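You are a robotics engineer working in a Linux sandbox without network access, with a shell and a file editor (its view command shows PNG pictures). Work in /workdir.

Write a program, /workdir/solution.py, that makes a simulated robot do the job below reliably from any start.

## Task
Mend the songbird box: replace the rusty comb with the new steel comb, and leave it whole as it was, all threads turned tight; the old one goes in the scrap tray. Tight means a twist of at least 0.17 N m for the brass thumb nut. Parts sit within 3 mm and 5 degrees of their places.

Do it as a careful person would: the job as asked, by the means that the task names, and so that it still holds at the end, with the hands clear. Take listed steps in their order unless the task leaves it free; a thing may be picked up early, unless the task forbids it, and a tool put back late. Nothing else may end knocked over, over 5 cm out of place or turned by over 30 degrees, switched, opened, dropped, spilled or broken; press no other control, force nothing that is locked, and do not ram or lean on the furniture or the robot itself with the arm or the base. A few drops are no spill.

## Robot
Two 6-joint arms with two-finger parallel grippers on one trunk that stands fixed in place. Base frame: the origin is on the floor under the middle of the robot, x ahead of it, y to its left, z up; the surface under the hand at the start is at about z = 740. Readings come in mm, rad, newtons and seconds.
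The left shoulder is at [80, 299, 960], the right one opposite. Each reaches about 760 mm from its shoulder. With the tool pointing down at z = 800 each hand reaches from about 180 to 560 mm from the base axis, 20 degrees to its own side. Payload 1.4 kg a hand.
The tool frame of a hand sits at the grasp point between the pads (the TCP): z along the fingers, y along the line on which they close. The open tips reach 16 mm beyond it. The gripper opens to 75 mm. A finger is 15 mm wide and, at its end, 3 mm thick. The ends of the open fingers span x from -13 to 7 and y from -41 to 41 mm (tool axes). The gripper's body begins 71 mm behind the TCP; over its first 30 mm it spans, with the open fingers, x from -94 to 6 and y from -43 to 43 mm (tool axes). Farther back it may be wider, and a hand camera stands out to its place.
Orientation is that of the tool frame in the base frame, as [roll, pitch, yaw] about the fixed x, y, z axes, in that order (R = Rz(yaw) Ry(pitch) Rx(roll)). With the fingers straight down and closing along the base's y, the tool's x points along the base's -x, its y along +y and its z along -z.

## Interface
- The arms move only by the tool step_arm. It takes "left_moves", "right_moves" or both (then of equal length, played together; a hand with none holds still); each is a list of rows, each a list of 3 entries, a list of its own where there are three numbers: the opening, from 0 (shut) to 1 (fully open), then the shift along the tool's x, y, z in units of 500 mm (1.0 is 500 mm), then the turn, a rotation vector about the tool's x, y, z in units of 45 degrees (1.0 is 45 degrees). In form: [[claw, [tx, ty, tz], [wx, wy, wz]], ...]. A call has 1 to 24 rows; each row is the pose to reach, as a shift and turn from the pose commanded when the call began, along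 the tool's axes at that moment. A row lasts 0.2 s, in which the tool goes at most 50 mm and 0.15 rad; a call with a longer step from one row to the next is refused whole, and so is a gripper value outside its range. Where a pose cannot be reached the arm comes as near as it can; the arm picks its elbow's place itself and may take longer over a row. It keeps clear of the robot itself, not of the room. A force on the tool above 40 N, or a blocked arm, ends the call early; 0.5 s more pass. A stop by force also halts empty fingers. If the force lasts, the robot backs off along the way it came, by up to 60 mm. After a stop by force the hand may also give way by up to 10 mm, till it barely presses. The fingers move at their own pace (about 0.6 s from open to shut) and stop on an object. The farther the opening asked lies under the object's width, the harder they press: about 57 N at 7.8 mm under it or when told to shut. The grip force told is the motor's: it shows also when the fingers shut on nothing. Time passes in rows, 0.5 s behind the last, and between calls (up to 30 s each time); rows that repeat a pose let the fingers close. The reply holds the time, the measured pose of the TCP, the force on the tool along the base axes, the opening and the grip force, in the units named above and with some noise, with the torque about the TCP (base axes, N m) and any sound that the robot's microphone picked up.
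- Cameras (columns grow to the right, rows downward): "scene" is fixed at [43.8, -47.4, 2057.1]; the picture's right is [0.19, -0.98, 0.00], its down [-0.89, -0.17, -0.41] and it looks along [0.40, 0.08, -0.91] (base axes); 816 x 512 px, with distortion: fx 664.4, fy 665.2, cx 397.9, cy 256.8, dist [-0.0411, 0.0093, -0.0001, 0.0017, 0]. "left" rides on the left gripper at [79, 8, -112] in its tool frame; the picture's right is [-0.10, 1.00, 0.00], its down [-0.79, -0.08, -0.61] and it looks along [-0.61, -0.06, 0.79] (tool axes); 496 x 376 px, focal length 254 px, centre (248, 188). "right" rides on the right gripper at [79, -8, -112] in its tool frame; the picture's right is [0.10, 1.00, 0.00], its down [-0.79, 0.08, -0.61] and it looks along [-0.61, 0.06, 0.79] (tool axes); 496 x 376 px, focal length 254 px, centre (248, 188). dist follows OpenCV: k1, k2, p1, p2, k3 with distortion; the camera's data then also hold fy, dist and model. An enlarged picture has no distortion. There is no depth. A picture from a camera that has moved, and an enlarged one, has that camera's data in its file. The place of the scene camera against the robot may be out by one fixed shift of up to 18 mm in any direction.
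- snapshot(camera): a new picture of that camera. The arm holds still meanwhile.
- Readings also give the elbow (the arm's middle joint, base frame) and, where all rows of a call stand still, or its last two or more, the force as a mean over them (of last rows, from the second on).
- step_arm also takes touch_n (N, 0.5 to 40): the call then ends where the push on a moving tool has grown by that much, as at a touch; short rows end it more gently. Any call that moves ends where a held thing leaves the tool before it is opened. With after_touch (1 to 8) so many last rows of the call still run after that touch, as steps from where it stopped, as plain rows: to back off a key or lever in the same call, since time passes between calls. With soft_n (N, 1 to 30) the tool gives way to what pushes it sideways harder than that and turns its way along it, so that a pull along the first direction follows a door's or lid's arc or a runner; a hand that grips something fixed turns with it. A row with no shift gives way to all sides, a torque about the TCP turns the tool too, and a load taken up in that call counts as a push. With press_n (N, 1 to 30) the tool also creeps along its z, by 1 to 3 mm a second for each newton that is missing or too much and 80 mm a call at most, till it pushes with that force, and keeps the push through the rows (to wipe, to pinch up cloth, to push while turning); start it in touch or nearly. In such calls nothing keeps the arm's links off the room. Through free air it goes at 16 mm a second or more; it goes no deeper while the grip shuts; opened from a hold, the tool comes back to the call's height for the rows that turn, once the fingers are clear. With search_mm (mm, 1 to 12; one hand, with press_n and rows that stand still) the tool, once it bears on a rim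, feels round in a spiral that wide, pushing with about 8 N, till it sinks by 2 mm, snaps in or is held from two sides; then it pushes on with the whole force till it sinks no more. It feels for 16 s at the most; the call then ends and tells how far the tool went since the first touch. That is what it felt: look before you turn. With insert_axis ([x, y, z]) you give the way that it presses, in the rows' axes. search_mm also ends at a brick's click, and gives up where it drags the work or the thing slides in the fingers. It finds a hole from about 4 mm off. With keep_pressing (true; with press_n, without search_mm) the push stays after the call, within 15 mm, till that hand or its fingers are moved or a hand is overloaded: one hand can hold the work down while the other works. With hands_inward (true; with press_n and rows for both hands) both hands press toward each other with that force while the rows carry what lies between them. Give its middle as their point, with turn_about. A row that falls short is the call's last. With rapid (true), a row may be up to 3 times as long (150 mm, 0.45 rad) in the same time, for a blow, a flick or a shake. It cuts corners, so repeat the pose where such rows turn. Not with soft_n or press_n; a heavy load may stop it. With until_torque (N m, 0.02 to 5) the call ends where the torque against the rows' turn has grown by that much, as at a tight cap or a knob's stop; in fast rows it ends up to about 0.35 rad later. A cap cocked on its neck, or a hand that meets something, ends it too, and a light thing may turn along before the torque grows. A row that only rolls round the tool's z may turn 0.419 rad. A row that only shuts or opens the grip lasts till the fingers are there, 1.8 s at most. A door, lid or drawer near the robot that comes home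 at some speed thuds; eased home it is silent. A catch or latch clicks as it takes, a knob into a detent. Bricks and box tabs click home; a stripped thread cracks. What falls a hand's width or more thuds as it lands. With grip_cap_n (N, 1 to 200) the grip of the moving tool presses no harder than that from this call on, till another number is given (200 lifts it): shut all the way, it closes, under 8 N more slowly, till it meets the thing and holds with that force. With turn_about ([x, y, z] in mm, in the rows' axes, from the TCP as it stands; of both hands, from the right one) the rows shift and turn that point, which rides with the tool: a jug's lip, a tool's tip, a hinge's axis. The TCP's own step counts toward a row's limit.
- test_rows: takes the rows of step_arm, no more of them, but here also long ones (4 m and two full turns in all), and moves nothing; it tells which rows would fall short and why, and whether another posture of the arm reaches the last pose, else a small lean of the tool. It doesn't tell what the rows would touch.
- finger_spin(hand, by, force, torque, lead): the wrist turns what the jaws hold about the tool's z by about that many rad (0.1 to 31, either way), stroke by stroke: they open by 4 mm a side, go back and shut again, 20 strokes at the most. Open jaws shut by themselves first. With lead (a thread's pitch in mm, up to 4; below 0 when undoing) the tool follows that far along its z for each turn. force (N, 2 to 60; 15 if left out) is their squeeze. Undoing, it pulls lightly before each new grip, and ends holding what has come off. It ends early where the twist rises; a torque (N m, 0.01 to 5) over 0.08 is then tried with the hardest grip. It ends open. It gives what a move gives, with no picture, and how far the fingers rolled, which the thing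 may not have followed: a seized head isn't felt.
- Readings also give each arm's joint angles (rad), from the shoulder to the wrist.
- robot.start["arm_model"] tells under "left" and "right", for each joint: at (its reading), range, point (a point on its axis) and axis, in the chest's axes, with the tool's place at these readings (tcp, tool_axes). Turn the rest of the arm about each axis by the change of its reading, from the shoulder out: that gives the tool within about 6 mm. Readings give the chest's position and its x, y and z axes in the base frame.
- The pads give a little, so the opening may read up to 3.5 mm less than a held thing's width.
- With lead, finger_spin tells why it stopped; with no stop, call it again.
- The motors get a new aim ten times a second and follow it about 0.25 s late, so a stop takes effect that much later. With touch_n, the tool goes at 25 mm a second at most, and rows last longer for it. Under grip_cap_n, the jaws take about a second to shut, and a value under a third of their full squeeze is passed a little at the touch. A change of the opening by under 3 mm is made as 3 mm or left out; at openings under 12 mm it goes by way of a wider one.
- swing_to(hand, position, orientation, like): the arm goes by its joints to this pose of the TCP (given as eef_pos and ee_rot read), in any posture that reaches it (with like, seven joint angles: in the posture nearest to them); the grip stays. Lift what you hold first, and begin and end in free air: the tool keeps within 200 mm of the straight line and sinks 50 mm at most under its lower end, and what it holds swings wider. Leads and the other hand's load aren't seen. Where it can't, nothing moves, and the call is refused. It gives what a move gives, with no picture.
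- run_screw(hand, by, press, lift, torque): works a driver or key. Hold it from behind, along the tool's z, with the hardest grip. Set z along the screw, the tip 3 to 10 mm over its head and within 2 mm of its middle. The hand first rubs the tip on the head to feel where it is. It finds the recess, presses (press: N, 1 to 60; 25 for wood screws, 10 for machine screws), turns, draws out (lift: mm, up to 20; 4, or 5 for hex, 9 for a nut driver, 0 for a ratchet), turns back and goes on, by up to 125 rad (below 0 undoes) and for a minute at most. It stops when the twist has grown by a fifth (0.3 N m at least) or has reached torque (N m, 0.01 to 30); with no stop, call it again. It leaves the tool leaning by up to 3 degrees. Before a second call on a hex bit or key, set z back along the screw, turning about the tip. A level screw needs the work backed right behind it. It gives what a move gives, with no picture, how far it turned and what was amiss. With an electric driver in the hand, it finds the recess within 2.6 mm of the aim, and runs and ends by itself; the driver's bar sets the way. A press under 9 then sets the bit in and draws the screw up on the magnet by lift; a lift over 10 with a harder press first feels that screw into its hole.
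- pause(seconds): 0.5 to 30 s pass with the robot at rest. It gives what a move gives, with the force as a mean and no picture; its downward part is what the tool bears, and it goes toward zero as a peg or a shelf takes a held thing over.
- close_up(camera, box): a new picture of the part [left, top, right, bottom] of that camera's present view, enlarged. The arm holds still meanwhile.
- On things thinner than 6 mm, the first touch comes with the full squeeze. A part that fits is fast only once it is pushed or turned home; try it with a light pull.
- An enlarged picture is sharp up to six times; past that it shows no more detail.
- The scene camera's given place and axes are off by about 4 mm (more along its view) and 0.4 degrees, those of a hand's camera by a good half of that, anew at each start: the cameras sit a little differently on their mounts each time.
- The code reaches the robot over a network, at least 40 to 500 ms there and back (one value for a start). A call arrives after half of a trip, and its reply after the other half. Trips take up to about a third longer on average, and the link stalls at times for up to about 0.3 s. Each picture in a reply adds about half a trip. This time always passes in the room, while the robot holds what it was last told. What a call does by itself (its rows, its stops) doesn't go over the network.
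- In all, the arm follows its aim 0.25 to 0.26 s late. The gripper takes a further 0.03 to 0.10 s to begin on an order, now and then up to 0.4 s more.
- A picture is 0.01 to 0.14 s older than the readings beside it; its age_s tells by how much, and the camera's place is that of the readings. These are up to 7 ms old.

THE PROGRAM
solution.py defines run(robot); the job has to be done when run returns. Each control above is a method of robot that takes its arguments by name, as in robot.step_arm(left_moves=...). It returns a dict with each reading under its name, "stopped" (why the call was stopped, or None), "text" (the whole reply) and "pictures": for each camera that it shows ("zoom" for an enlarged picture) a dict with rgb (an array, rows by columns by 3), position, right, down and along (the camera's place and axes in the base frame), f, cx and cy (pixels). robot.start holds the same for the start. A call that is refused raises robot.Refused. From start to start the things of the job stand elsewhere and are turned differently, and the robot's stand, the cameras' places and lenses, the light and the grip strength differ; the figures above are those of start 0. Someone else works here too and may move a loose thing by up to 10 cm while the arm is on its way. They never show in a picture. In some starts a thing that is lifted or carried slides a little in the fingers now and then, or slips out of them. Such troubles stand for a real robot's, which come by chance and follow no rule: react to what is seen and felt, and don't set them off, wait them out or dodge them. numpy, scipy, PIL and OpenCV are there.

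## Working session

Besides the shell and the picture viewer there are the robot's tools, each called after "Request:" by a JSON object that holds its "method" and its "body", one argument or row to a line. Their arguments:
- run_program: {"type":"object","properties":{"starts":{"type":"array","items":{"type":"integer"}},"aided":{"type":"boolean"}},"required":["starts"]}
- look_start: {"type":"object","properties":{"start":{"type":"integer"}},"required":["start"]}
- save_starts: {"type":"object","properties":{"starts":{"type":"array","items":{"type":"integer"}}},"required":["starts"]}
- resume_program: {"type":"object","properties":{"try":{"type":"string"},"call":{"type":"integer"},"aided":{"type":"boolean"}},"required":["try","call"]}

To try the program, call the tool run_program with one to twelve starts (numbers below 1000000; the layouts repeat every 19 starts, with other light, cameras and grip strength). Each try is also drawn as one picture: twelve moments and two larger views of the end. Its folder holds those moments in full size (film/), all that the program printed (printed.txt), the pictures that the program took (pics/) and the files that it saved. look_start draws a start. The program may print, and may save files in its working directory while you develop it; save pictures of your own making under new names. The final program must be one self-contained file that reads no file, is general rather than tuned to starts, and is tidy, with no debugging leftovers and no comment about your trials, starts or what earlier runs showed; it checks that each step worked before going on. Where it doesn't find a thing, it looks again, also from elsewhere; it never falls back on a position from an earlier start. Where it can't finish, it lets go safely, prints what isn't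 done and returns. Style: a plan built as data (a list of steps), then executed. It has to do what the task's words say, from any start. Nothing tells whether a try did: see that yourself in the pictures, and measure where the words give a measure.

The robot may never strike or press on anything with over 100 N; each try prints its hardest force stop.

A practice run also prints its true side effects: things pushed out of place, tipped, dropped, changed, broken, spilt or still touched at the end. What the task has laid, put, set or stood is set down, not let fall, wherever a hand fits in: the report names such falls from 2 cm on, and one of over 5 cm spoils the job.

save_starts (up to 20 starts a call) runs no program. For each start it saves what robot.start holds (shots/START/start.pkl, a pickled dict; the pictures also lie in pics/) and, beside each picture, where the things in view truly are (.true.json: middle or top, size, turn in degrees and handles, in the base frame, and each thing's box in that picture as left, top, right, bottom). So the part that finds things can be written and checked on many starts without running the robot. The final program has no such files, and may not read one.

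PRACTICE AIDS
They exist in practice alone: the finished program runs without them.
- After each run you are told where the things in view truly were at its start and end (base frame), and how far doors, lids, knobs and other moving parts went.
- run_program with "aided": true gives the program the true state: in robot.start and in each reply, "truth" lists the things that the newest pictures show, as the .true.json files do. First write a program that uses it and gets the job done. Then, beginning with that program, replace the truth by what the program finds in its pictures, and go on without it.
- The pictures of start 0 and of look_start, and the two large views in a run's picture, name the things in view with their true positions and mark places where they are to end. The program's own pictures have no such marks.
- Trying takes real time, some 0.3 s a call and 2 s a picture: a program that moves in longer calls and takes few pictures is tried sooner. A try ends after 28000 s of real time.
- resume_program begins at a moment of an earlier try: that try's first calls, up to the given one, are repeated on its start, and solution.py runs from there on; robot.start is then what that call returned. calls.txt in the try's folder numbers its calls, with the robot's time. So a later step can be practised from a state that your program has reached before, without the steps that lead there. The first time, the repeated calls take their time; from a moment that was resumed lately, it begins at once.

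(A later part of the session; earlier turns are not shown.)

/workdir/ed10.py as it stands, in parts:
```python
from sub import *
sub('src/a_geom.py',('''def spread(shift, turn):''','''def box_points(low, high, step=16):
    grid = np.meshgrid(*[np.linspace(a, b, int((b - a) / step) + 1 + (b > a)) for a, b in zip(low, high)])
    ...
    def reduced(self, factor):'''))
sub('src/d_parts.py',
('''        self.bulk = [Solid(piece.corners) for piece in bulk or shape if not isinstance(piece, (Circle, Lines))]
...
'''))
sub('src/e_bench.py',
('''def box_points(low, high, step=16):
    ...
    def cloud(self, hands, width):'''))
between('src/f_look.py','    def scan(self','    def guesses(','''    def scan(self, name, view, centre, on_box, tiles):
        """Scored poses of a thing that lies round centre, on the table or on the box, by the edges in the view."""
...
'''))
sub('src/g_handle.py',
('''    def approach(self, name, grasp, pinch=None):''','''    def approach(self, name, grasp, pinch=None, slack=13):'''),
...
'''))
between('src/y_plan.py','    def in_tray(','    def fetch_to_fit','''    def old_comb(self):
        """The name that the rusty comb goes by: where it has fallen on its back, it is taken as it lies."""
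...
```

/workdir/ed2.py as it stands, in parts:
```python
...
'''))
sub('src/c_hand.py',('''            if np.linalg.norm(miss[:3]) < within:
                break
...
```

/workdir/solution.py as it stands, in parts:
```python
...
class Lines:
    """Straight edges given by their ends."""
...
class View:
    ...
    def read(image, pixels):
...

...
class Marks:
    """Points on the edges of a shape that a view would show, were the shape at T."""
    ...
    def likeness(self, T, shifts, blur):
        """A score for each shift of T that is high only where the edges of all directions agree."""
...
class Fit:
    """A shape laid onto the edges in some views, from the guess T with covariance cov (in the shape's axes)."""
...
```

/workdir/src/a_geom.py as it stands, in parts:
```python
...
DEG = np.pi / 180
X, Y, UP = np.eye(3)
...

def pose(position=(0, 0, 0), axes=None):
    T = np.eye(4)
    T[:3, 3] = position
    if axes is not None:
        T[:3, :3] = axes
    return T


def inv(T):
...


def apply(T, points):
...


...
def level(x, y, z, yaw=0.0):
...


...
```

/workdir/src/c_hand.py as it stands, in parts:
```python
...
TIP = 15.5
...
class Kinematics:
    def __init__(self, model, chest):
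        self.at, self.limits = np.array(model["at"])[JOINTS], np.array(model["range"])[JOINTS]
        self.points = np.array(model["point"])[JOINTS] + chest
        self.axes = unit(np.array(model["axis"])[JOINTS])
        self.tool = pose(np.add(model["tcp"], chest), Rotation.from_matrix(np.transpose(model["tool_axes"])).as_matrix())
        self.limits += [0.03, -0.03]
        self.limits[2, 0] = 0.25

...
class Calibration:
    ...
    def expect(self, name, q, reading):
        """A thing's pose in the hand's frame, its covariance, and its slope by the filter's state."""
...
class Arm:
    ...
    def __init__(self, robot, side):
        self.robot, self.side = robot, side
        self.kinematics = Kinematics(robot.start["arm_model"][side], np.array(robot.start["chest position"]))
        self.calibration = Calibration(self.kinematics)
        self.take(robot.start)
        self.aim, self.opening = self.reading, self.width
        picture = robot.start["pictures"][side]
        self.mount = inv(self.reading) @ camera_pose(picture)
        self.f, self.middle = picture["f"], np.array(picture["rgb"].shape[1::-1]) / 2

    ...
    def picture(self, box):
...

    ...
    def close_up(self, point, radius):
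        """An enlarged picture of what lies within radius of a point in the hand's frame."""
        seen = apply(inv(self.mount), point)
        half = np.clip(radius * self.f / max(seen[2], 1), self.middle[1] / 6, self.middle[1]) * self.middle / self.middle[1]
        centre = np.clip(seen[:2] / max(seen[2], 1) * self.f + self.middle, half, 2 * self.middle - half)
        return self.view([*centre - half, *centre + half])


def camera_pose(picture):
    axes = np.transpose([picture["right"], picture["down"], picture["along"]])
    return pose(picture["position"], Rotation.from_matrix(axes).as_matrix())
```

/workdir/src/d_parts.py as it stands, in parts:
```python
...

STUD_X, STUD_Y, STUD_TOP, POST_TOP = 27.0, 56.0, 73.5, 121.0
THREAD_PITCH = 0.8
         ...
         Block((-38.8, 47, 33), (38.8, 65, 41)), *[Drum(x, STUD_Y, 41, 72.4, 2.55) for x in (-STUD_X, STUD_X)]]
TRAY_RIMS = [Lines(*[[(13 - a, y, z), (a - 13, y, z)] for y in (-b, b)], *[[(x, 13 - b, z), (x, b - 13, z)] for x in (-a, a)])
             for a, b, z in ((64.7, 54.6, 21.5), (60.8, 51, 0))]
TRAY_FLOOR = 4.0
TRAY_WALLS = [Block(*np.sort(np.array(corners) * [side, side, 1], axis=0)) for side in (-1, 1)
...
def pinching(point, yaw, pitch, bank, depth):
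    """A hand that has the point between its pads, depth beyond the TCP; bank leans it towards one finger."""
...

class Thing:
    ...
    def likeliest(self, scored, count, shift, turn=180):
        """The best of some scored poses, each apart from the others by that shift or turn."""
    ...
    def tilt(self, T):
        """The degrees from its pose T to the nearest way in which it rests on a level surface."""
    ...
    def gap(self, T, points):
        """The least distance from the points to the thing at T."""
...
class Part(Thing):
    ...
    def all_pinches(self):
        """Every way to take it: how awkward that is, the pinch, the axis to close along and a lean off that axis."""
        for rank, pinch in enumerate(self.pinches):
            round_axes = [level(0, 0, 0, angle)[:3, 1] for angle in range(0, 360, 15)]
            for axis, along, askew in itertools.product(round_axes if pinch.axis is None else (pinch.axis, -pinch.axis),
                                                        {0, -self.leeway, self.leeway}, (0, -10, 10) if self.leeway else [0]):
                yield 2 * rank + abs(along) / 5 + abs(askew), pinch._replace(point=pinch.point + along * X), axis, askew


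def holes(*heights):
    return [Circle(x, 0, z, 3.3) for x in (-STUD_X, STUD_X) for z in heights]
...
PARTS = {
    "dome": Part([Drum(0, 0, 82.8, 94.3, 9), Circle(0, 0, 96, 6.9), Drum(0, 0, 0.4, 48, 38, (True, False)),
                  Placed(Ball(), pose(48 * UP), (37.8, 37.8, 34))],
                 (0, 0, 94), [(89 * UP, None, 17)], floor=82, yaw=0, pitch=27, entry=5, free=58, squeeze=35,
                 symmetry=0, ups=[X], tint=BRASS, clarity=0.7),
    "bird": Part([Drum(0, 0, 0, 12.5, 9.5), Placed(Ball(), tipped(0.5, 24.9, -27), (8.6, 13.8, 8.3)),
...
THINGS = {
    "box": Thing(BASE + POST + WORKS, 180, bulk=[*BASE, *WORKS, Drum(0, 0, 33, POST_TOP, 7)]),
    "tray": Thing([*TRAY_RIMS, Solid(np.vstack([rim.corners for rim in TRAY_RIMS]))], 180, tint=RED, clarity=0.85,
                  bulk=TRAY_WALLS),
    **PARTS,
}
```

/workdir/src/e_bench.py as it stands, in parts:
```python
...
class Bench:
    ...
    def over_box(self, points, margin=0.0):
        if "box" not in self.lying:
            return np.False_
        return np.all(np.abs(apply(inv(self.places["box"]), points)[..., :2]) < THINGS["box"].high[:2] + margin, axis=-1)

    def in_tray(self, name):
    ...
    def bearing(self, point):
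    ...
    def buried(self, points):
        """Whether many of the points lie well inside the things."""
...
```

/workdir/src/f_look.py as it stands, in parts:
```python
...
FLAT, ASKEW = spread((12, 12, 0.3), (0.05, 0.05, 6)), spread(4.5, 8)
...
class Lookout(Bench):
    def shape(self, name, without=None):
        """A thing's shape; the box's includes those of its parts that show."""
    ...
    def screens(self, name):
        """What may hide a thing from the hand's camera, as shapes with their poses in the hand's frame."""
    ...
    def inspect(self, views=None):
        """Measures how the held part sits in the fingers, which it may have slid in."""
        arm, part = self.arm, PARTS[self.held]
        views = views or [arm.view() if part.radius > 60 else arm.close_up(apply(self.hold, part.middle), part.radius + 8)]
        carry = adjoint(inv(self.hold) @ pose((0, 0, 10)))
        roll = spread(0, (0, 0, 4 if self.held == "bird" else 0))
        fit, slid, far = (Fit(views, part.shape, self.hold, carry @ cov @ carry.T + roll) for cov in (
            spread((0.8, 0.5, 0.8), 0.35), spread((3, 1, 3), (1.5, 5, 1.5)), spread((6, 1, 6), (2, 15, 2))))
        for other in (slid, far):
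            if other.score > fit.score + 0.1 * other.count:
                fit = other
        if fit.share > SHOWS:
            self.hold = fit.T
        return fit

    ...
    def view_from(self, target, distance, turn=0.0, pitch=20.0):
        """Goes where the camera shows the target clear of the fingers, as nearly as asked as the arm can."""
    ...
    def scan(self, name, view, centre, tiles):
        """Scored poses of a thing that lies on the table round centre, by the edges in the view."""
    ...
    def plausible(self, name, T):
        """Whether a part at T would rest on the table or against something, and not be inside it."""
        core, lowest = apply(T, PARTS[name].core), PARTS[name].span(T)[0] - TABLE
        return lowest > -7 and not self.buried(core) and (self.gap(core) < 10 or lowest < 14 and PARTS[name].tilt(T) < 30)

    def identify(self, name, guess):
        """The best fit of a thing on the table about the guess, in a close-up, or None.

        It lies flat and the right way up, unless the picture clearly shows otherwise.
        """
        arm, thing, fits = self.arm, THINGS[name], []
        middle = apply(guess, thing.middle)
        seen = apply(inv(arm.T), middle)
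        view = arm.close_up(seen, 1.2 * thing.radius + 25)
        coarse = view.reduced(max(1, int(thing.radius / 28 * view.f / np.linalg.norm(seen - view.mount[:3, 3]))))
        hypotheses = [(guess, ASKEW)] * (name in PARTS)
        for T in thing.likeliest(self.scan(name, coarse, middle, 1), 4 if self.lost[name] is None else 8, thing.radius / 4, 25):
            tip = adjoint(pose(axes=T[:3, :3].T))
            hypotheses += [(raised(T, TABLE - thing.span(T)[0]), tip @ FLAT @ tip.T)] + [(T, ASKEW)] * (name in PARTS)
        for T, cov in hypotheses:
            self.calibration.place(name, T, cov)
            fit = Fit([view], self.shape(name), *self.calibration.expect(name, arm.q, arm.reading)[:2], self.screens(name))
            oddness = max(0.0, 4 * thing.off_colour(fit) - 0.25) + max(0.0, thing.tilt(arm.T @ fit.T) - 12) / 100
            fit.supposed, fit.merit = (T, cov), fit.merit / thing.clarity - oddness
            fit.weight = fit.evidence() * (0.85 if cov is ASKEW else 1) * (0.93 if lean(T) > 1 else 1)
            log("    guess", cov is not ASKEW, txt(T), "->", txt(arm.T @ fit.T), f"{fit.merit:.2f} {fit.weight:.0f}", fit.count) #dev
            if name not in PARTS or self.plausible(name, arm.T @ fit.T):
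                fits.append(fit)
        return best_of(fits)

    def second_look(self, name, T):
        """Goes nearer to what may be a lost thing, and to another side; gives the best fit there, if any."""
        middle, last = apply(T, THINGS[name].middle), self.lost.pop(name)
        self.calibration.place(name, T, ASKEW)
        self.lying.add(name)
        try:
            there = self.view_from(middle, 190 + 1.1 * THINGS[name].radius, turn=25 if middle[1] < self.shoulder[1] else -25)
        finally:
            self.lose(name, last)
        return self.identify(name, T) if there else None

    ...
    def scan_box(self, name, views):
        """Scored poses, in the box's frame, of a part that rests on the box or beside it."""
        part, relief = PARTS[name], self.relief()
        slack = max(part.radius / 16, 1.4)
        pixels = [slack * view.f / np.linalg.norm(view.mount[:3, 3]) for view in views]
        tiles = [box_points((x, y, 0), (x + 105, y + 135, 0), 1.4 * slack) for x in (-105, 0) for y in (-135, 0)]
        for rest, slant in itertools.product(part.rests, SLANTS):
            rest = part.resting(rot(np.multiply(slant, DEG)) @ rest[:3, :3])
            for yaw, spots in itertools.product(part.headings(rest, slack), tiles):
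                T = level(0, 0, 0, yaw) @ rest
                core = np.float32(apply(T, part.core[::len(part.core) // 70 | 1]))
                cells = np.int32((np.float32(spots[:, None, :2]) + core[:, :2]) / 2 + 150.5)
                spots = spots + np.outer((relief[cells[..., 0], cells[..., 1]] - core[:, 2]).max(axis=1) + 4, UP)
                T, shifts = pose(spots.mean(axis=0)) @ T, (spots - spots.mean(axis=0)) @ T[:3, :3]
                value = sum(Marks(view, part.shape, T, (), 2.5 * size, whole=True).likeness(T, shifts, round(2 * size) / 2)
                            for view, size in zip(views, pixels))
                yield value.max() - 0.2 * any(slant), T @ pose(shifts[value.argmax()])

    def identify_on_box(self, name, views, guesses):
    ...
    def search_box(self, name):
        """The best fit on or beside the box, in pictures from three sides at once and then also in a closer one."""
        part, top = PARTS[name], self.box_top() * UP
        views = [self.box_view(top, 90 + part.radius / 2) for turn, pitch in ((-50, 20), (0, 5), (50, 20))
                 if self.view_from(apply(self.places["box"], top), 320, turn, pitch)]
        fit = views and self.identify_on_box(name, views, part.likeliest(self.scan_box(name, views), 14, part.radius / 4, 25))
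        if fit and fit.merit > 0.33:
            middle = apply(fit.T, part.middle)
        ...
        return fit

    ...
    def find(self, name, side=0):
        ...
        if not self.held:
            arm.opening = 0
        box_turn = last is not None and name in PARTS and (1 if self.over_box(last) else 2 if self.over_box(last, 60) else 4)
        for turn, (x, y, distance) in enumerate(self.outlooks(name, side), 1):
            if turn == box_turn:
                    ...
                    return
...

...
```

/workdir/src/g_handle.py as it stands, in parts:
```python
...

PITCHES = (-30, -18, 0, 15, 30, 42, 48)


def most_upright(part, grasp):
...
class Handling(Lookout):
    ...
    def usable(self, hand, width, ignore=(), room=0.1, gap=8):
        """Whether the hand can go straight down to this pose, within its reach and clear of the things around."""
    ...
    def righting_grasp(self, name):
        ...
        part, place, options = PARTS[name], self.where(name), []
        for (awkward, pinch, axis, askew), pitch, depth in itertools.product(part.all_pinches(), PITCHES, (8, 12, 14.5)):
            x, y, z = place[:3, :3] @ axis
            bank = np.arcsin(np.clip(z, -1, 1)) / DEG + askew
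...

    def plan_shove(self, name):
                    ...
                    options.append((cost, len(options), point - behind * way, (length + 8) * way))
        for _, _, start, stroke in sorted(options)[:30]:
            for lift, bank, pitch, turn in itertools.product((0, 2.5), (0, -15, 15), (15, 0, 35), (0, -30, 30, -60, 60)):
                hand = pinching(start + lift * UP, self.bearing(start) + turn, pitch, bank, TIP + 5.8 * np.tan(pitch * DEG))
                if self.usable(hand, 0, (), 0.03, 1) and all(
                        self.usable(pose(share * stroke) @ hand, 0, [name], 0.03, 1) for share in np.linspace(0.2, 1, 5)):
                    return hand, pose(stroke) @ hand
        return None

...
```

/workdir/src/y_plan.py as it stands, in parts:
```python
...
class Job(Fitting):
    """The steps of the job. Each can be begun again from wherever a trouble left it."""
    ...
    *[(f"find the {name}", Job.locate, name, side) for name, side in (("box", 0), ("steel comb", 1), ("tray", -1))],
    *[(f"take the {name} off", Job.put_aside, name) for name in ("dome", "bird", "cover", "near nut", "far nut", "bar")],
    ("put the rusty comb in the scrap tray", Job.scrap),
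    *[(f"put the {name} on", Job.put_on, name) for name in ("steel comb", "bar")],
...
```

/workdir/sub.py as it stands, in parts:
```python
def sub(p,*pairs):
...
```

```bash
cd /workdir && python - <<'E'
from sub import *
sub('src/c_hand.py',
("""        self.tool = pose(np.add(model["tcp"], chest), Rotation.from_matrix(np.transpose(model["tool_axes"])).as_matrix())
""","""        self.tool = pose(np.add(model["tcp"], chest), frame(*model["tool_axes"]))
"""),
("""        seen = apply(inv(self.mount), point)
        half = np.clip(radius * self.f / max(seen[2], 1), self.middle[1] / 6, self.middle[1]) * self.middle / self.middle[1]
        centre = np.clip(seen[:2] / max(seen[2], 1) * self.f + self.middle, half, 2 * self.middle - half)
""","""        seen = apply(inv(self.mount), point)
        scale = self.f / max(seen[2], 1)
        half = np.clip(radius * scale / self.middle[1], 1 / 6, 1) * self.middle
        centre = np.clip(seen[:2] * scale + self.middle, half, 2 * self.middle - half)
"""),
("""

def camera_pose(picture):
    axes = np.transpose([picture["right"], picture["down"], picture["along"]])
    return pose(picture["position"], Rotation.from_matrix(axes).as_matrix())
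""",""),
("""        self.mount = inv(self.reading) @ camera_pose(picture)
""","""        camera = pose(picture["position"], frame(picture["right"], picture["down"], picture["along"]))
        self.mount = inv(self.reading) @ camera
"""))
sub('src/a_geom.py',("def pose(position","""def frame(x, y, z):
    \"\"\"The rotation nearest to the one with these axes.\"\"\"
    return Rotation.from_matrix(np.transpose([x, y, z])).as_matrix()


def pose(position"""))
sub('src/d_parts.py',
("STUD_X, STUD_Y, STUD_TOP, POST_TOP = 27.0, 56.0, 73.5, 121.0","STUD_X, STUD_Y, POST_TOP = 27.0, 56.0, 121.0"),
("""TRAY_RIMS = [Lines(*[[(13 - a, y, z), (a - 13, y, z)] for y in (-b, b)], *[[(x, 13 - b, z), (x, b - 13, z)] for x in (-a, a)])
""","""TRAY_RIMS = [Lines(*[[(13 - a, y, z), (a - 13, y, z)] for y in (-b, b)],
                   *[[(x, 13 - b, z), (x, b - 13, z)] for x in (-a, a)])
"""),
("""        for rank, pinch in enumerate(self.pinches):
            round_axes = [level(0, 0, 0, angle)[:3, 1] for angle in range(0, 360, 15)]
            for axis, along, askew in itertools.product(round_axes if pinch.axis is None else (pinch.axis, -pinch.axis),
                                                        {0, -self.leeway, self.leeway}, (0, -10, 10) if self.leeway else [0]):
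                yield 2 * rank + abs(along) / 5 + abs(askew), pinch._replace(point=pinch.point + along * X), axis, askew
""","""        round_axes = [level(0, 0, 0, angle)[:3, 1] for angle in range(0, 360, 15)]
        shifts, leans = {0, -self.leeway, self.leeway}, (0, -10, 10) if self.leeway else [0]
        for rank, pinch in enumerate(self.pinches):
            axes = round_axes if pinch.axis is None else (pinch.axis, -pinch.axis)
            for axis, along, askew in itertools.product(axes, shifts, leans):
                yield 2 * rank + abs(along) / 5 + abs(askew), pinch._replace(point=pinch.point + along * X), axis, askew
"""))
sub('src/e_bench.py',
("""        return np.all(np.abs(apply(inv(self.places["box"]), points)[..., :2]) < THINGS["box"].high[:2] + margin, axis=-1)
""","""        local = apply(inv(self.places["box"]), points)
        return np.all(np.abs(local[..., :2]) < THINGS["box"].high[:2] + margin, axis=-1)
"""))
sub('src/f_look.py',
("""        views = views or [arm.view() if part.radius > 60 else arm.close_up(apply(self.hold, part.middle), part.radius + 8)]
""","""        if views is None:
            views = [arm.view() if part.radius > 60 else arm.close_up(apply(self.hold, part.middle), part.radius + 8)]
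"""),
("""        return lowest > -7 and not self.buried(core) and (self.gap(core) < 10 or lowest < 14 and PARTS[name].tilt(T) < 30)
""","""        borne = self.gap(core) < 10 or lowest < 14 and PARTS[name].tilt(T) < 30
        return borne and lowest > -7 and not self.buried(core)
"""),
("""        hypotheses = [(guess, ASKEW)] * (name in PARTS)
        for T in thing.likeliest(self.scan(name, coarse, middle, 1), 4 if self.lost[name] is None else 8, thing.radius / 4, 25):
""","""        hypotheses, count = [(guess, ASKEW)] * (name in PARTS), 4 if self.lost[name] is None else 8
        for T in thing.likeliest(self.scan(name, coarse, middle, 1), count, thing.radius / 4, 25):
"""),
("""            fit = Fit([view], self.shape(name), *self.calibration.expect(name, arm.q, arm.reading)[:2], self.screens(name))
""","""            expected = self.calibration.expect(name, arm.q, arm.reading)[:2]
            fit = Fit([view], self.shape(name), *expected, self.screens(name))
"""),
("""            there = self.view_from(middle, 190 + 1.1 * THINGS[name].radius, turn=25 if middle[1] < self.shoulder[1] else -25)
""","""            turn = 25 if middle[1] < self.shoulder[1] else -25
            there = self.view_from(middle, 190 + 1.1 * THINGS[name].radius, turn)
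"""),
("""                value = sum(Marks(view, part.shape, T, (), 2.5 * size, whole=True).likeness(T, shifts, round(2 * size) / 2)
                            for view, size in zip(views, pixels))
""","""                value = sum(Marks(view, part.shape, T, (), 2.5 * size, whole=True)
                            .likeness(T, shifts, round(2 * size) / 2) for view, size in zip(views, pixels))
"""),
("""        fit = views and self.identify_on_box(name, views, part.likeliest(self.scan_box(name, views), 14, part.radius / 4, 25))
""","""        guesses = views and part.likeliest(self.scan_box(name, views), 14, part.radius / 4, 25)
        fit = self.identify_on_box(name, views, guesses)
"""),
("""        box_turn = last is not None and name in PARTS and (1 if self.over_box(last) else 2 if self.over_box(last, 60) else 4)
""","""        box_turn = None
        if last is not None and name in PARTS:
            box_turn = 1 if self.over_box(last) else 2 if self.over_box(last, 60) else 4
"""))
sub('src/g_handle.py',
("""        for (awkward, pinch, axis, askew), pitch, depth in itertools.product(part.all_pinches(), PITCHES, (8, 12, 14.5)):
""","""        for (awkward, pinch, axis, askew), pitch, depth in itertools.product(part.all_pinches(), PITCHES, DEPTHS):
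"""),
("PITCHES = (-30, -18, 0, 15, 30, 42, 48)\n","PITCHES = (-30, -18, 0, 15, 30, 42, 48)\nDEPTHS = (8, 12, 14.5)\n"),
("""        for _, _, start, stroke in sorted(options)[:30]:
            for lift, bank, pitch, turn in itertools.product((0, 2.5), (0, -15, 15), (15, 0, 35), (0, -30, 30, -60, 60)):
                hand = pinching(start + lift * UP, self.bearing(start) + turn, pitch, bank, TIP + 5.8 * np.tan(pitch * DEG))
                if self.usable(hand, 0, (), 0.03, 1) and all(
                        self.usable(pose(share * stroke) @ hand, 0, [name], 0.03, 1) for share in np.linspace(0.2, 1, 5)):
                    return hand, pose(stroke) @ hand
""","""        for (_, _, start, stroke), lift, bank, pitch, turn in itertools.product(
                sorted(options)[:30], (0, 2.5), (0, -15, 15), (15, 0, 35), (0, -30, 30, -60, 60)):
            hand = pinching(start + lift * UP, self.bearing(start) + turn, pitch, bank, TIP + 5.8 * np.tan(pitch * DEG))
            if all(self.usable(pose(share * stroke) @ hand, 0, [name] if share else (), 0.03, 1)
                   for share in np.linspace(0, 1, 6)):
                return hand, pose(stroke) @ hand
"""))
sub('src/y_plan.py',
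("""    *[(f"take the {name} off", Job.put_aside, name) for name in ("dome", "bird", "cover", "near nut", "far nut", "bar")],
""","""    *[(f"take the {name} off", Job.put_aside, name) for name in ("dome", "bird", "cover")],
    *[(f"unscrew the {name}", Job.put_aside, name) for name in ("near nut", "far nut")],
    ("take the bar off", Job.put_aside, "bar"),
"""))
E
sh build.sh; awk 'length>120{print FILENAME": "FNR": "length": "$0}' solution.py; grep -n "camera_pose\|STUD_TOP" src/*.py t4[4-7].py t26.py t31.py dv.py e10.py; python -c "import solution; print(len(solution.PLAN))"; grep -n -B4 "^# ------.*box and its" solution.py; python - <<'E'
# undefined-name check
import ast,builtins,sys
sys.path.insert(0,'.')
import solution as S, symtable
src=open('solution.py').read()
def walk(t):
    for s in t.get_symbols():
        if s.is_global() and s.is_referenced() and not hasattr(S,s.get_name()) and not hasattr(builtins,s.get_name()): print('undefined',t.get_name(),s.get_name())
    for c in t.get_children(): walk(c)
walk(symtable.symtable(src,'s','exec'))
E
```

```text
19
754-        centre = np.clip(seen[:2] * scale + self.middle, half, 2 * self.middle - half)
755-        return self.view([*centre - half, *centre + half])
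756-
757-
758:# ---------------------------------------------------------------- the box and its parts
undefined top x
undefined top a
undefined top b
undefined top y
undefined top side
undefined top corners
undefined top yaw
undefined top rim
undefined top name
```

```bash
cd /workdir && cat summ.py; cat e10.py
```

```text
"summ.py RUNNO : troubles and near misses of a batch"
import sys,glob,re
for d in sorted(glob.glob(f'runs/{sys.argv[1]}_start*')):
    L=open(d+'/dbg.txt').read().split('\n'); step=''; out=[]; tz=[]; hs=0
    for i,l in enumerate(L):
        if l.startswith('== step'): step=l.split()[2]; last=l
        if 'TROUBLE' in l or 'Traceback' in l or 'out of reach' in l or re.search('heard: (?!pop|snap)',l) or ('stopped' in l and 'torque grew' not in l):
            out.append(f'  [{step}] '+re.sub(r' F=.*? w=',' w=',l)[:190])
        m=re.match(r'  (sight|inspect) (.*) fit(\d+).*share=([\d.]+) n=(\d+) d=\[(.*)\]',l)
        if m:
            v=[float(x) for x in m[6].split()]
            if float(m[4])<0.48 or (m[1]=='inspect' and (max(map(abs,v[:3]))>2.5 or max(map(abs,v[3:]))>2.5)): out.append(f'  [{step}] {l.strip()[:130]}')
        if 'heard: snap' in l: tz.append('snap@'+re.search(r'F=\[.*, (.*?)\]',l)[1])
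        if 'heard: pop' in l: tz.append('pop@'+re.search(r'F=\[.*, (.*?)\]',l)[1])
        if 'torque grew' in l:
            t=[re.search(r'Tz=(\S+)',x)[1] for x in L[i+1:i+12] if x.startswith('#')]; w=[float(re.search(r' w=(\S+)',x)[1]) for x in L[i+1:i+12] if x.startswith('#')]
            k=next((j for j,x in enumerate(w) if x>28),len(w)); tz.append('T'+'/'.join(t[:k]))
    print(d[5:],last[8:45],*tz); print(*out[:int(sys.argv[2]) if len(sys.argv)>2 else 14],sep='\n') if out else None

# practice only: the whole plan, with parts let fall on the way to exercise the recovery
def told(name):
    key={'steel comb':'steel','rusty comb':'rusty','near nut':'nut','far nut':'nut'}.get(name,name)
    return [(t['name'][:14],np.round(t.get('centre',t.get('top',0))).tolist(),t.get('yaw'),t.get('tilt')) for t in REC[0].truth.values() if key in t['name'] and 'songbird' not in t['name']]
def run(robot):
    rng=np.random.default_rng(SEED+int(abs(robot.start['left_eef_pos'][0])*10)); armed=[None]
    chosen=set(rng.choice(POOL,COUNT,replace=False).tolist())
    travel=Job.travel; find=Job.find
    def trav(job,goal):
        arm=job.arm
        if job.held and armed[0]==job.held:
            armed[0]=None; way=goal[:2,3]-arm.T[:2,3]
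            if rng.random()<0.2: travel(job,raised(goal,rng.uniform(0,30)))
            else:
                up=raised(arm.T,rng.uniform(5,50)); arm.go(up,pace=15)
                T=pose((*unit(way)*rng.uniform(0,60),0))@up
                if job.clearance([T])>8: arm.go(T,pace=15)
            log('!! LET FALL',job.held,txt(arm.T@job.hold))
            arm.set_opening(arm.width+14); arm.set_opening(0); job.check()
        travel(job,goal)
    def fnd(job,name,side=0):
        find(job,name,side)
        if name in PARTS: log('!! FOUND',name,txt(job.where(name)),'mid',np.round(apply(job.where(name),PARTS[name].middle)),told(name))
    Job.travel=trav; Job.find=fnd
    def wrap_step(i,step):
        first=[True]
        def act(job,*a):
            if first[0] and i in chosen: armed[0]=a[0]
            first[0]=False; step[1](job,*a)
        return (step[0],act,*step[2:])
    print('falls at',sorted(chosen))
    dev_run(robot,[wrap_step(i,s) for i,s in enumerate(PLAN)],RESUME,None)
RESUME=None; SEED=5; POOL=[9,10,11,12]; COUNT=2
```

```bash
cd /workdir && rm -rf old/src_ctx11 && cp -r src old/src_ctx11 && cp solution.py old/final_ctx11.py; md5sum solution.py
```

```text
55e2220c2f61e5ccd7bdda2e818fb9b8  solution.py
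```

Request:
{"method": "run_program", "body": {
  "starts": [150,151,152,153,154,155,156,157,158,159,160,161]
}}

```text
start 150: the program ran to its end; ended at 1491 s after 754 calls; force stops 0; side effects: none; picture: runs/037_start150/film.png
truly, at the start (base frame, mm): songbird box middle [530.0, 190.0, 800.0], turned -90.0 degrees; steel comb middle [682.0, 463.0, 749.0], turned 78.0 degrees; walnut cover middle [530.0, 190.0, 808.0], turned -90.0 degrees; clear dome middle [530.0, 190.0, 882.0], turned -90.0 degrees; yellow bird middle [530.0, 194.0, 871.0], turned -90.0 degrees; scrap tray top [608.0, -25.0, 744.0], turned -90.0 degrees; scrap tray middle [608.0, -25.0, 751.0], turned -90.0 degrees; spares board middle [586.0, 442.0, 746.0], turned -55.0 degrees
truly, at the end (base frame, mm): songbird box middle [530.0, 190.0, 800.0], turned -90.0 degrees; walnut cover middle [530.0, 191.0, 808.0], turned -90.0 degrees; clear dome middle [531.0, 191.0, 882.0], turned -90.0 degrees; yellow bird middle [530.0, 194.0, 871.0], turned -88.0 degrees; rusty comb middle [608.0, -27.0, 750.0], turned -121.0 degrees; scrap tray top [608.0, -25.0, 744.0], turned -90.0 degrees; spares board middle [586.0, 442.0, 746.0], turned -55.0 degrees
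The box is mended and whole, and the rusty comb lies in the scrap tray.

start 151: the program ran to its end; ended at 1183 s after 736 calls; force stops 0; side effects: none; picture: runs/037_start151/film.png
truly, at the start (base frame, mm): songbird box middle [530.0, 190.0, 800.0], turned -90.0 degrees; steel comb middle [592.0, 410.0, 758.0], turned 157.0 degrees; walnut cover middle [530.0, 190.0, 808.0], turned -90.0 degrees; clear dome middle [530.0, 190.0, 882.0], turned -90.0 degrees; yellow bird middle [530.0, 194.0, 871.0], turned -90.0 degrees; scrap tray top [615.0, -23.0, 744.0], turned -87.0 degrees; scrap tray middle [615.0, -23.0, 751.0], turned -87.0 degrees
truly, at the end (base frame, mm): songbird box middle [529.0, 190.0, 800.0], turned -90.0 degrees; walnut cover middle [528.0, 190.0, 808.0], turned -90.0 degrees; clear dome middle [529.0, 190.0, 882.0], turned -90.0 degrees; yellow bird middle [529.0, 194.0, 871.0], turned -89.0 degrees; rusty comb middle [612.0, -22.0, 750.0], turned -121.0 degrees; scrap tray top [615.0, -23.0, 744.0], turned -87.0 degrees; spares board middle [625.0, 429.0, 746.0], turned -85.0 degrees
The box is mended and whole, and the rusty comb lies in the scrap tray.

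start 152: the simulator could not run this start; take another

start 153: the program ran to its end; ended at 1659 s after 888 calls; force stops 0; side effects: none; picture: runs/037_start153/film.png
truly, at the start (base frame, mm): songbird box middle [530.0, 140.0, 800.0], turned -90.0 degrees; steel comb middle [655.0, 306.0, 746.0], turned 74.0 degrees; walnut cover middle [530.0, 140.0, 808.0], turned -90.0 degrees; clear dome middle [530.0, 140.0, 882.0], turned -90.0 degrees; yellow bird middle [530.0, 144.0, 871.0], turned -90.0 degrees; scrap tray top [610.0, -45.0, 744.0], turned -93.0 degrees; spares board middle [573.0, 370.0, 746.0], turned -110.0 degrees; scrap tray middle [610.0, -45.0, 751.0], turned -93.0 degrees
truly, at the end (base frame, mm): songbird box middle [530.0, 141.0, 800.0], turned -90.0 degrees; walnut cover middle [529.0, 140.0, 808.0], turned 90.0 degrees; clear dome middle [529.0, 141.0, 882.0], turned -91.0 degrees; yellow bird middle [530.0, 144.0, 871.0], turned -88.0 degrees; rusty comb middle [605.0, -39.0, 750.0], turned -122.0 degrees; scrap tray top [610.0, -45.0, 744.0], turned -93.0 degrees; spares board middle [569.0, 372.0, 746.0], turned -113.0 degrees
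take the cover off: the cover slipped out of the fingers
put the rusty comb in the scrap tray: the rusty comb slipped out of the fingers
The box is mended and whole, and the rusty comb lies in the scrap tray.

start 154: the program ran to its end; ended at 1291 s after 809 calls; force stops 0; side effects: none; picture: runs/037_start154/film.png
truly, at the start (base frame, mm): songbird box middle [530.0, 140.0, 800.0], turned -90.0 degrees; steel comb middle [617.0, 384.0, 754.0], turned -50.0 degrees; walnut cover middle [530.0, 140.0, 808.0], turned -90.0 degrees; clear dome middle [530.0, 140.0, 882.0], turned -90.0 degrees; yellow bird middle [530.0, 144.0, 871.0], turned -90.0 degrees; scrap tray top [602.0, -69.0, 744.0], turned -101.0 degrees; scrap tray middle [602.0, -69.0, 751.0], turned -101.0 degrees; spares board middle [584.0, 354.0, 746.0], turned -128.0 degrees
truly, at the end (base frame, mm): songbird box middle [530.0, 141.0, 800.0], turned -90.0 degrees; walnut cover middle [529.0, 141.0, 808.0], turned -90.0 degrees; clear dome middle [530.0, 140.0, 882.0], turned -89.0 degrees; yellow bird middle [530.0, 145.0, 871.0], turned -89.0 degrees; rusty comb middle [605.0, -71.0, 750.0], turned -124.0 degrees; scrap tray top [602.0, -69.0, 744.0], turned -101.0 degrees; spares board middle [584.0, 354.0, 746.0], turned -128.0 degrees
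The box is mended and whole, and the rusty comb lies in the scrap tray.

start 155: the program ran to its end; ended at 1724 s after 968 calls; force stops 0; side effects: none; picture: runs/037_start155/film.png
truly, at the start (base frame, mm): songbird box middle [530.0, 140.0, 800.0], turned -90.0 degrees; steel comb middle [631.0, 363.0, 752.0], turned 15.0 degrees; walnut cover middle [530.0, 140.0, 808.0], turned -90.0 degrees; clear dome middle [530.0, 140.0, 882.0], turned -90.0 degrees; yellow bird middle [530.0, 144.0, 871.0], turned -90.0 degrees; scrap tray top [604.0, -71.0, 744.0], turned -71.0 degrees; scrap tray middle [604.0, -71.0, 751.0], turned -71.0 degrees
truly, at the end (base frame, mm): songbird box middle [530.0, 141.0, 800.0], turned -90.0 degrees; walnut cover middle [530.0, 141.0, 808.0], turned -89.0 degrees; clear dome middle [532.0, 140.0, 882.0], turned -86.0 degrees; yellow bird middle [530.0, 144.0, 871.0], turned -87.0 degrees; rusty comb middle [602.0, -70.0, 750.0], turned -125.0 degrees; scrap tray top [603.0, -70.0, 744.0], turned -71.0 degrees; spares board middle [572.0, 328.0, 746.0], turned -109.0 degrees
put the dome on: the dome is not where it was
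The box is mended and whole, and the rusty comb lies in the scrap tray.

start 156: the simulator could not run this start; take another

start 157: the simulator could not run this start; take another

start 158: the program ran to its end; ended at 1695 s after 1009 calls; force stops 0; side effects: none; picture: runs/037_start158/film.png
truly, at the start (base frame, mm): songbird box middle [530.0, 140.0, 800.0], turned -90.0 degrees; steel comb middle [581.0, 341.0, 752.0], turned 143.0 degrees; walnut cover middle [530.0, 140.0, 808.0], turned -90.0 degrees; clear dome middle [530.0, 140.0, 882.0], turned -90.0 degrees; yellow bird middle [530.0, 144.0, 871.0], turned -90.0 degrees; scrap tray top [623.0, -35.0, 744.0], turned -90.0 degrees; scrap tray middle [623.0, -35.0, 751.0], turned -90.0 degrees
truly, at the end (base frame, mm): songbird box middle [530.0, 140.0, 800.0], turned -90.0 degrees; walnut cover middle [529.0, 141.0, 808.0], turned -90.0 degrees; clear dome middle [530.0, 141.0, 882.0], turned -81.0 degrees; yellow bird middle [530.0, 144.0, 871.0], turned -90.0 degrees; rusty comb middle [625.0, -35.0, 750.0], turned -121.0 degrees; scrap tray top [623.0, -35.0, 744.0], turned -90.0 degrees; spares board middle [617.0, 374.0, 746.0], turned -98.0 degrees
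put the cover on: the cover slipped out of the fingers
put the cover on: the cover is not where it was
put the cover on: the cover slipped out of the fingers
put the dome on: the dome is not where it was
The box is mended and whole, and the rusty comb lies in the scrap tray.

start 159: the program ran to its end; ended at 1426 s after 700 calls; force stops 0; side effects: none; picture: runs/037_start159/film.png
truly, at the start (base frame, mm): songbird box middle [530.0, 140.0, 800.0], turned -90.0 degrees; steel comb middle [611.0, 379.0, 752.0], turned -68.0 degrees; walnut cover middle [530.0, 140.0, 808.0], turned -90.0 degrees; clear dome middle [530.0, 140.0, 882.0], turned -90.0 degrees; yellow bird middle [530.0, 144.0, 871.0], turned -90.0 degrees; scrap tray top [586.0, -66.0, 744.0], turned -97.0 degrees; scrap tray middle [586.0, -66.0, 751.0], turned -97.0 degrees
truly, at the end (base frame, mm): songbird box middle [530.0, 140.0, 800.0], turned -90.0 degrees; walnut cover middle [529.0, 141.0, 808.0], turned -90.0 degrees; clear dome middle [530.0, 141.0, 882.0], turned -91.0 degrees; yellow bird middle [530.0, 144.0, 871.0], turned -89.0 degrees; rusty comb middle [583.0, -66.0, 750.0], turned -125.0 degrees; scrap tray top [586.0, -66.0, 744.0], turned -97.0 degrees; spares board middle [665.0, 388.0, 746.0], turned -114.0 degrees
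The box is mended and whole, and the rusty comb lies in the scrap tray.

start 160: the program ran to its end; ended at 1220 s after 703 calls; force stops 0; side effects: none; picture: runs/037_start160/film.png
truly, at the start (base frame, mm): songbird box middle [530.0, 140.0, 800.0], turned -90.0 degrees; steel comb middle [635.0, 339.0, 750.0], turned -130.0 degrees; walnut cover middle [530.0, 140.0, 808.0], turned -90.0 degrees; clear dome middle [530.0, 140.0, 882.0], turned -90.0 degrees; yellow bird middle [530.0, 144.0, 871.0], turned -90.0 degrees; scrap tray top [605.0, -65.0, 744.0], turned -96.0 degrees; scrap tray middle [605.0, -65.0, 751.0], turned -96.0 degrees
truly, at the end (base frame, mm): songbird box middle [530.0, 140.0, 800.0], turned -90.0 degrees; walnut cover middle [529.0, 141.0, 808.0], turned -90.0 degrees; clear dome middle [530.0, 140.0, 882.0], turned -90.0 degrees; yellow bird middle [530.0, 144.0, 871.0], turned -89.0 degrees; rusty comb middle [603.0, -64.0, 750.0], turned -124.0 degrees; scrap tray top [605.0, -65.0, 744.0], turned -96.0 degrees; spares board middle [601.0, 400.0, 746.0], turned -77.0 degrees
unscrew the near nut: the near nut slipped out of the fingers
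The box is mended and whole, and the rusty comb lies in the scrap tray.

start 161: the simulator could not run this start; take another
```

```bash
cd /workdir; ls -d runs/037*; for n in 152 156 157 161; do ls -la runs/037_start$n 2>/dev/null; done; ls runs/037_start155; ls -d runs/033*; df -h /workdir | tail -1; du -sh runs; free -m
```

```text
runs/037_start150
runs/037_start151
runs/037_start152
runs/037_start153
runs/037_start154
runs/037_start155
runs/037_start156
runs/037_start157
runs/037_start158
runs/037_start159
runs/037_start160
runs/037_start161
total 180
drwxr-xr-x   4 agent agent   4096 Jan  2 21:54 .
drwxr-xr-x 128 agent agent   4096 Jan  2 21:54 ..
drwxr-xr-x   2 agent agent  36864 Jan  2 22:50 .link
drwxr-xr-x   2 agent agent  20480 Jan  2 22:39 pics
-rw-r--r--   1 agent agent    128 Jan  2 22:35 printed.txt
-rw-r--r--   1 agent agent 103593 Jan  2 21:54 solution.py
total 192
drwxr-xr-x   4 agent agent   4096 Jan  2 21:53 .
drwxr-xr-x 128 agent agent   4096 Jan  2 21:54 ..
drwxr-xr-x   2 agent agent  36864 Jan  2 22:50 .link
drwxr-xr-x   2 agent agent  32768 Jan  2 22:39 pics
-rw-r--r--   1 agent agent     48 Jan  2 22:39 printed.txt
-rw-r--r--   1 agent agent 103593 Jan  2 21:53 solution.py
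total 196
drwxr-xr-x   4 agent agent   4096 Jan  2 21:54 .
drwxr-xr-x 128 agent agent   4096 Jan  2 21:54 ..
drwxr-xr-x   2 agent agent  36864 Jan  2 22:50 .link
drwxr-xr-x   2 agent agent  36864 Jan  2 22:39 pics
-rw-r--r--   1 agent agent    113 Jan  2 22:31 printed.txt
-rw-r--r--   1 agent agent 103593 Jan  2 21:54 solution.py
total 196
drwxr-xr-x   4 agent agent   4096 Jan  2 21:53 .
drwxr-xr-x 128 agent agent   4096 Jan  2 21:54 ..
drwxr-xr-x   2 agent agent  36864 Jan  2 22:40 .link
drwxr-xr-x   2 agent agent  36864 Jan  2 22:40 pics
-rw-r--r--   1 agent agent     55 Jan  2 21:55 printed.txt
-rw-r--r--   1 agent agent 103593 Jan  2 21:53 solution.py
calls.txt
film
film.png
pics
printed.txt
solution.py
runs/033_start10
runs/033_start11
runs/033_start12
runs/033_start13
runs/033_start14
runs/033_start15
runs/033_start17
runs/033_start18
runs/033_start8
runs/033_start9
/dev/vda        252G   16G   67G  19% /
14G	runs
               total        used        free      shared  buff/cache   available
Mem:            3984         342        3693          13         144        3641
Swap:              0           0           0
```

View /workdir/runs/037_start153/film.png

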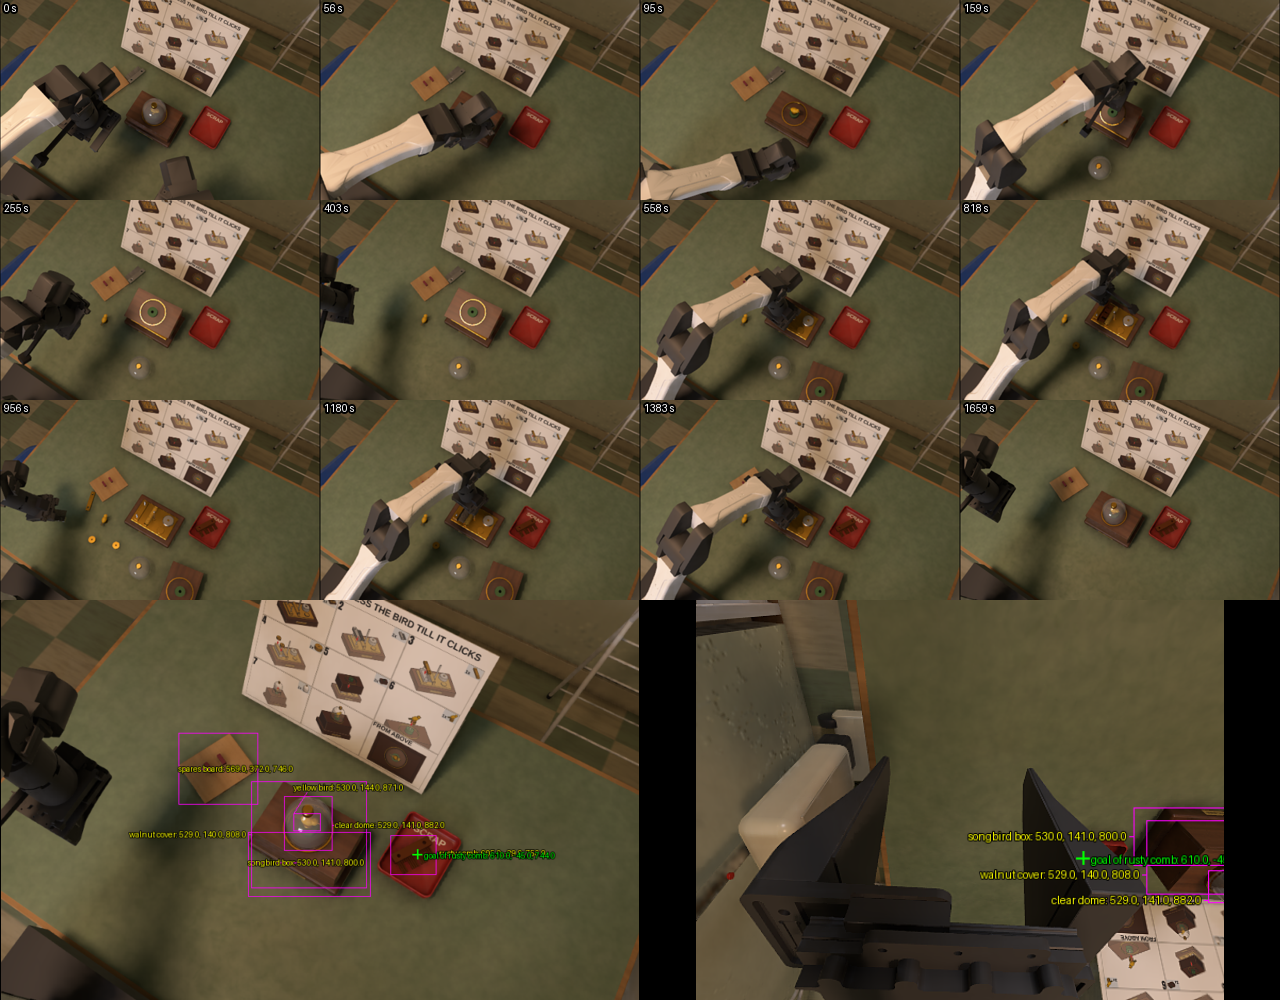

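```bash
cd /workdir; for n in 152 156 157 161; do echo "== $n"; cat runs/037_start$n/printed.txt; ls runs/037_start$n/pics | wc -l; ls -lt --time-style=full-iso runs/037_start$n/pics | sed -n 2,4p; done; for n in 150 151 153 154 155 158 159 160; do echo $n $(ls runs/037_start$n/pics | wc -l) $(stat -c %y runs/037_start$n/film.png | cut -c12-19) $(ls -l --time-style=full-iso runs/037_start$n/pics | sed -n 2p | cut -c44-56); done; (dmesg 2>/dev/null | tail -5)
```

```text
== 152
unscrew the far nut: the far nut slipped out of the fingers
turn the near nut on tight: the near nut slipped out of the fingers
468
-rw-r--r-- 1 agent agent    198 1970-01-01 00:00:00.000000000 +0000 000_left.json
-rw-r--r-- 1 agent agent 232685 1970-01-01 00:00:00.000000000 +0000 000_left.png
-rw-r--r-- 1 agent agent    195 1970-01-01 00:00:00.000000000 +0000 000_right.json
== 156
put the cover on: the cover is not where it was
784
-rw-r--r-- 1 agent agent    196 1970-01-01 00:00:00.000000000 +0000 000_left.json
-rw-r--r-- 1 agent agent 275815 1970-01-01 00:00:00.000000000 +0000 000_left.png
-rw-r--r-- 1 agent agent    196 1970-01-01 00:00:00.000000000 +0000 000_right.json
== 157
unscrew the far nut: the far nut slipped out of the fingers
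unscrew the far nut: the far nut is not where it was
848
-rw-r--r-- 1 agent agent    197 1970-01-01 00:00:00.000000000 +0000 000_left.json
-rw-r--r-- 1 agent agent 285847 1970-01-01 00:00:00.000000000 +0000 000_left.png
-rw-r--r-- 1 agent agent    197 1970-01-01 00:00:00.000000000 +0000 000_right.json
== 161
take the dome off: the dome slipped out of the fingers
794
-rw-r--r-- 1 agent agent    194 1970-01-01 00:00:00.000000000 +0000 000_left.json
-rw-r--r-- 1 agent agent 282794 1970-01-01 00:00:00.000000000 +0000 000_left.png
-rw-r--r-- 1 agent agent    196 1970-01-01 00:00:00.000000000 +0000 000_right.json
150 476 00:00:00 00:00:00.0000
151 510 00:00:00 00:00:00.0000
153 708 00:00:00 00:00:00.0000
154 624 00:00:00 00:00:00.0000
155 844 00:00:00 00:00:00.0000
158 1048 00:00:00 00:00:00.0000
159 576 00:00:00 00:00:00.0000
160 446 00:00:00 00:00:00.0000
```

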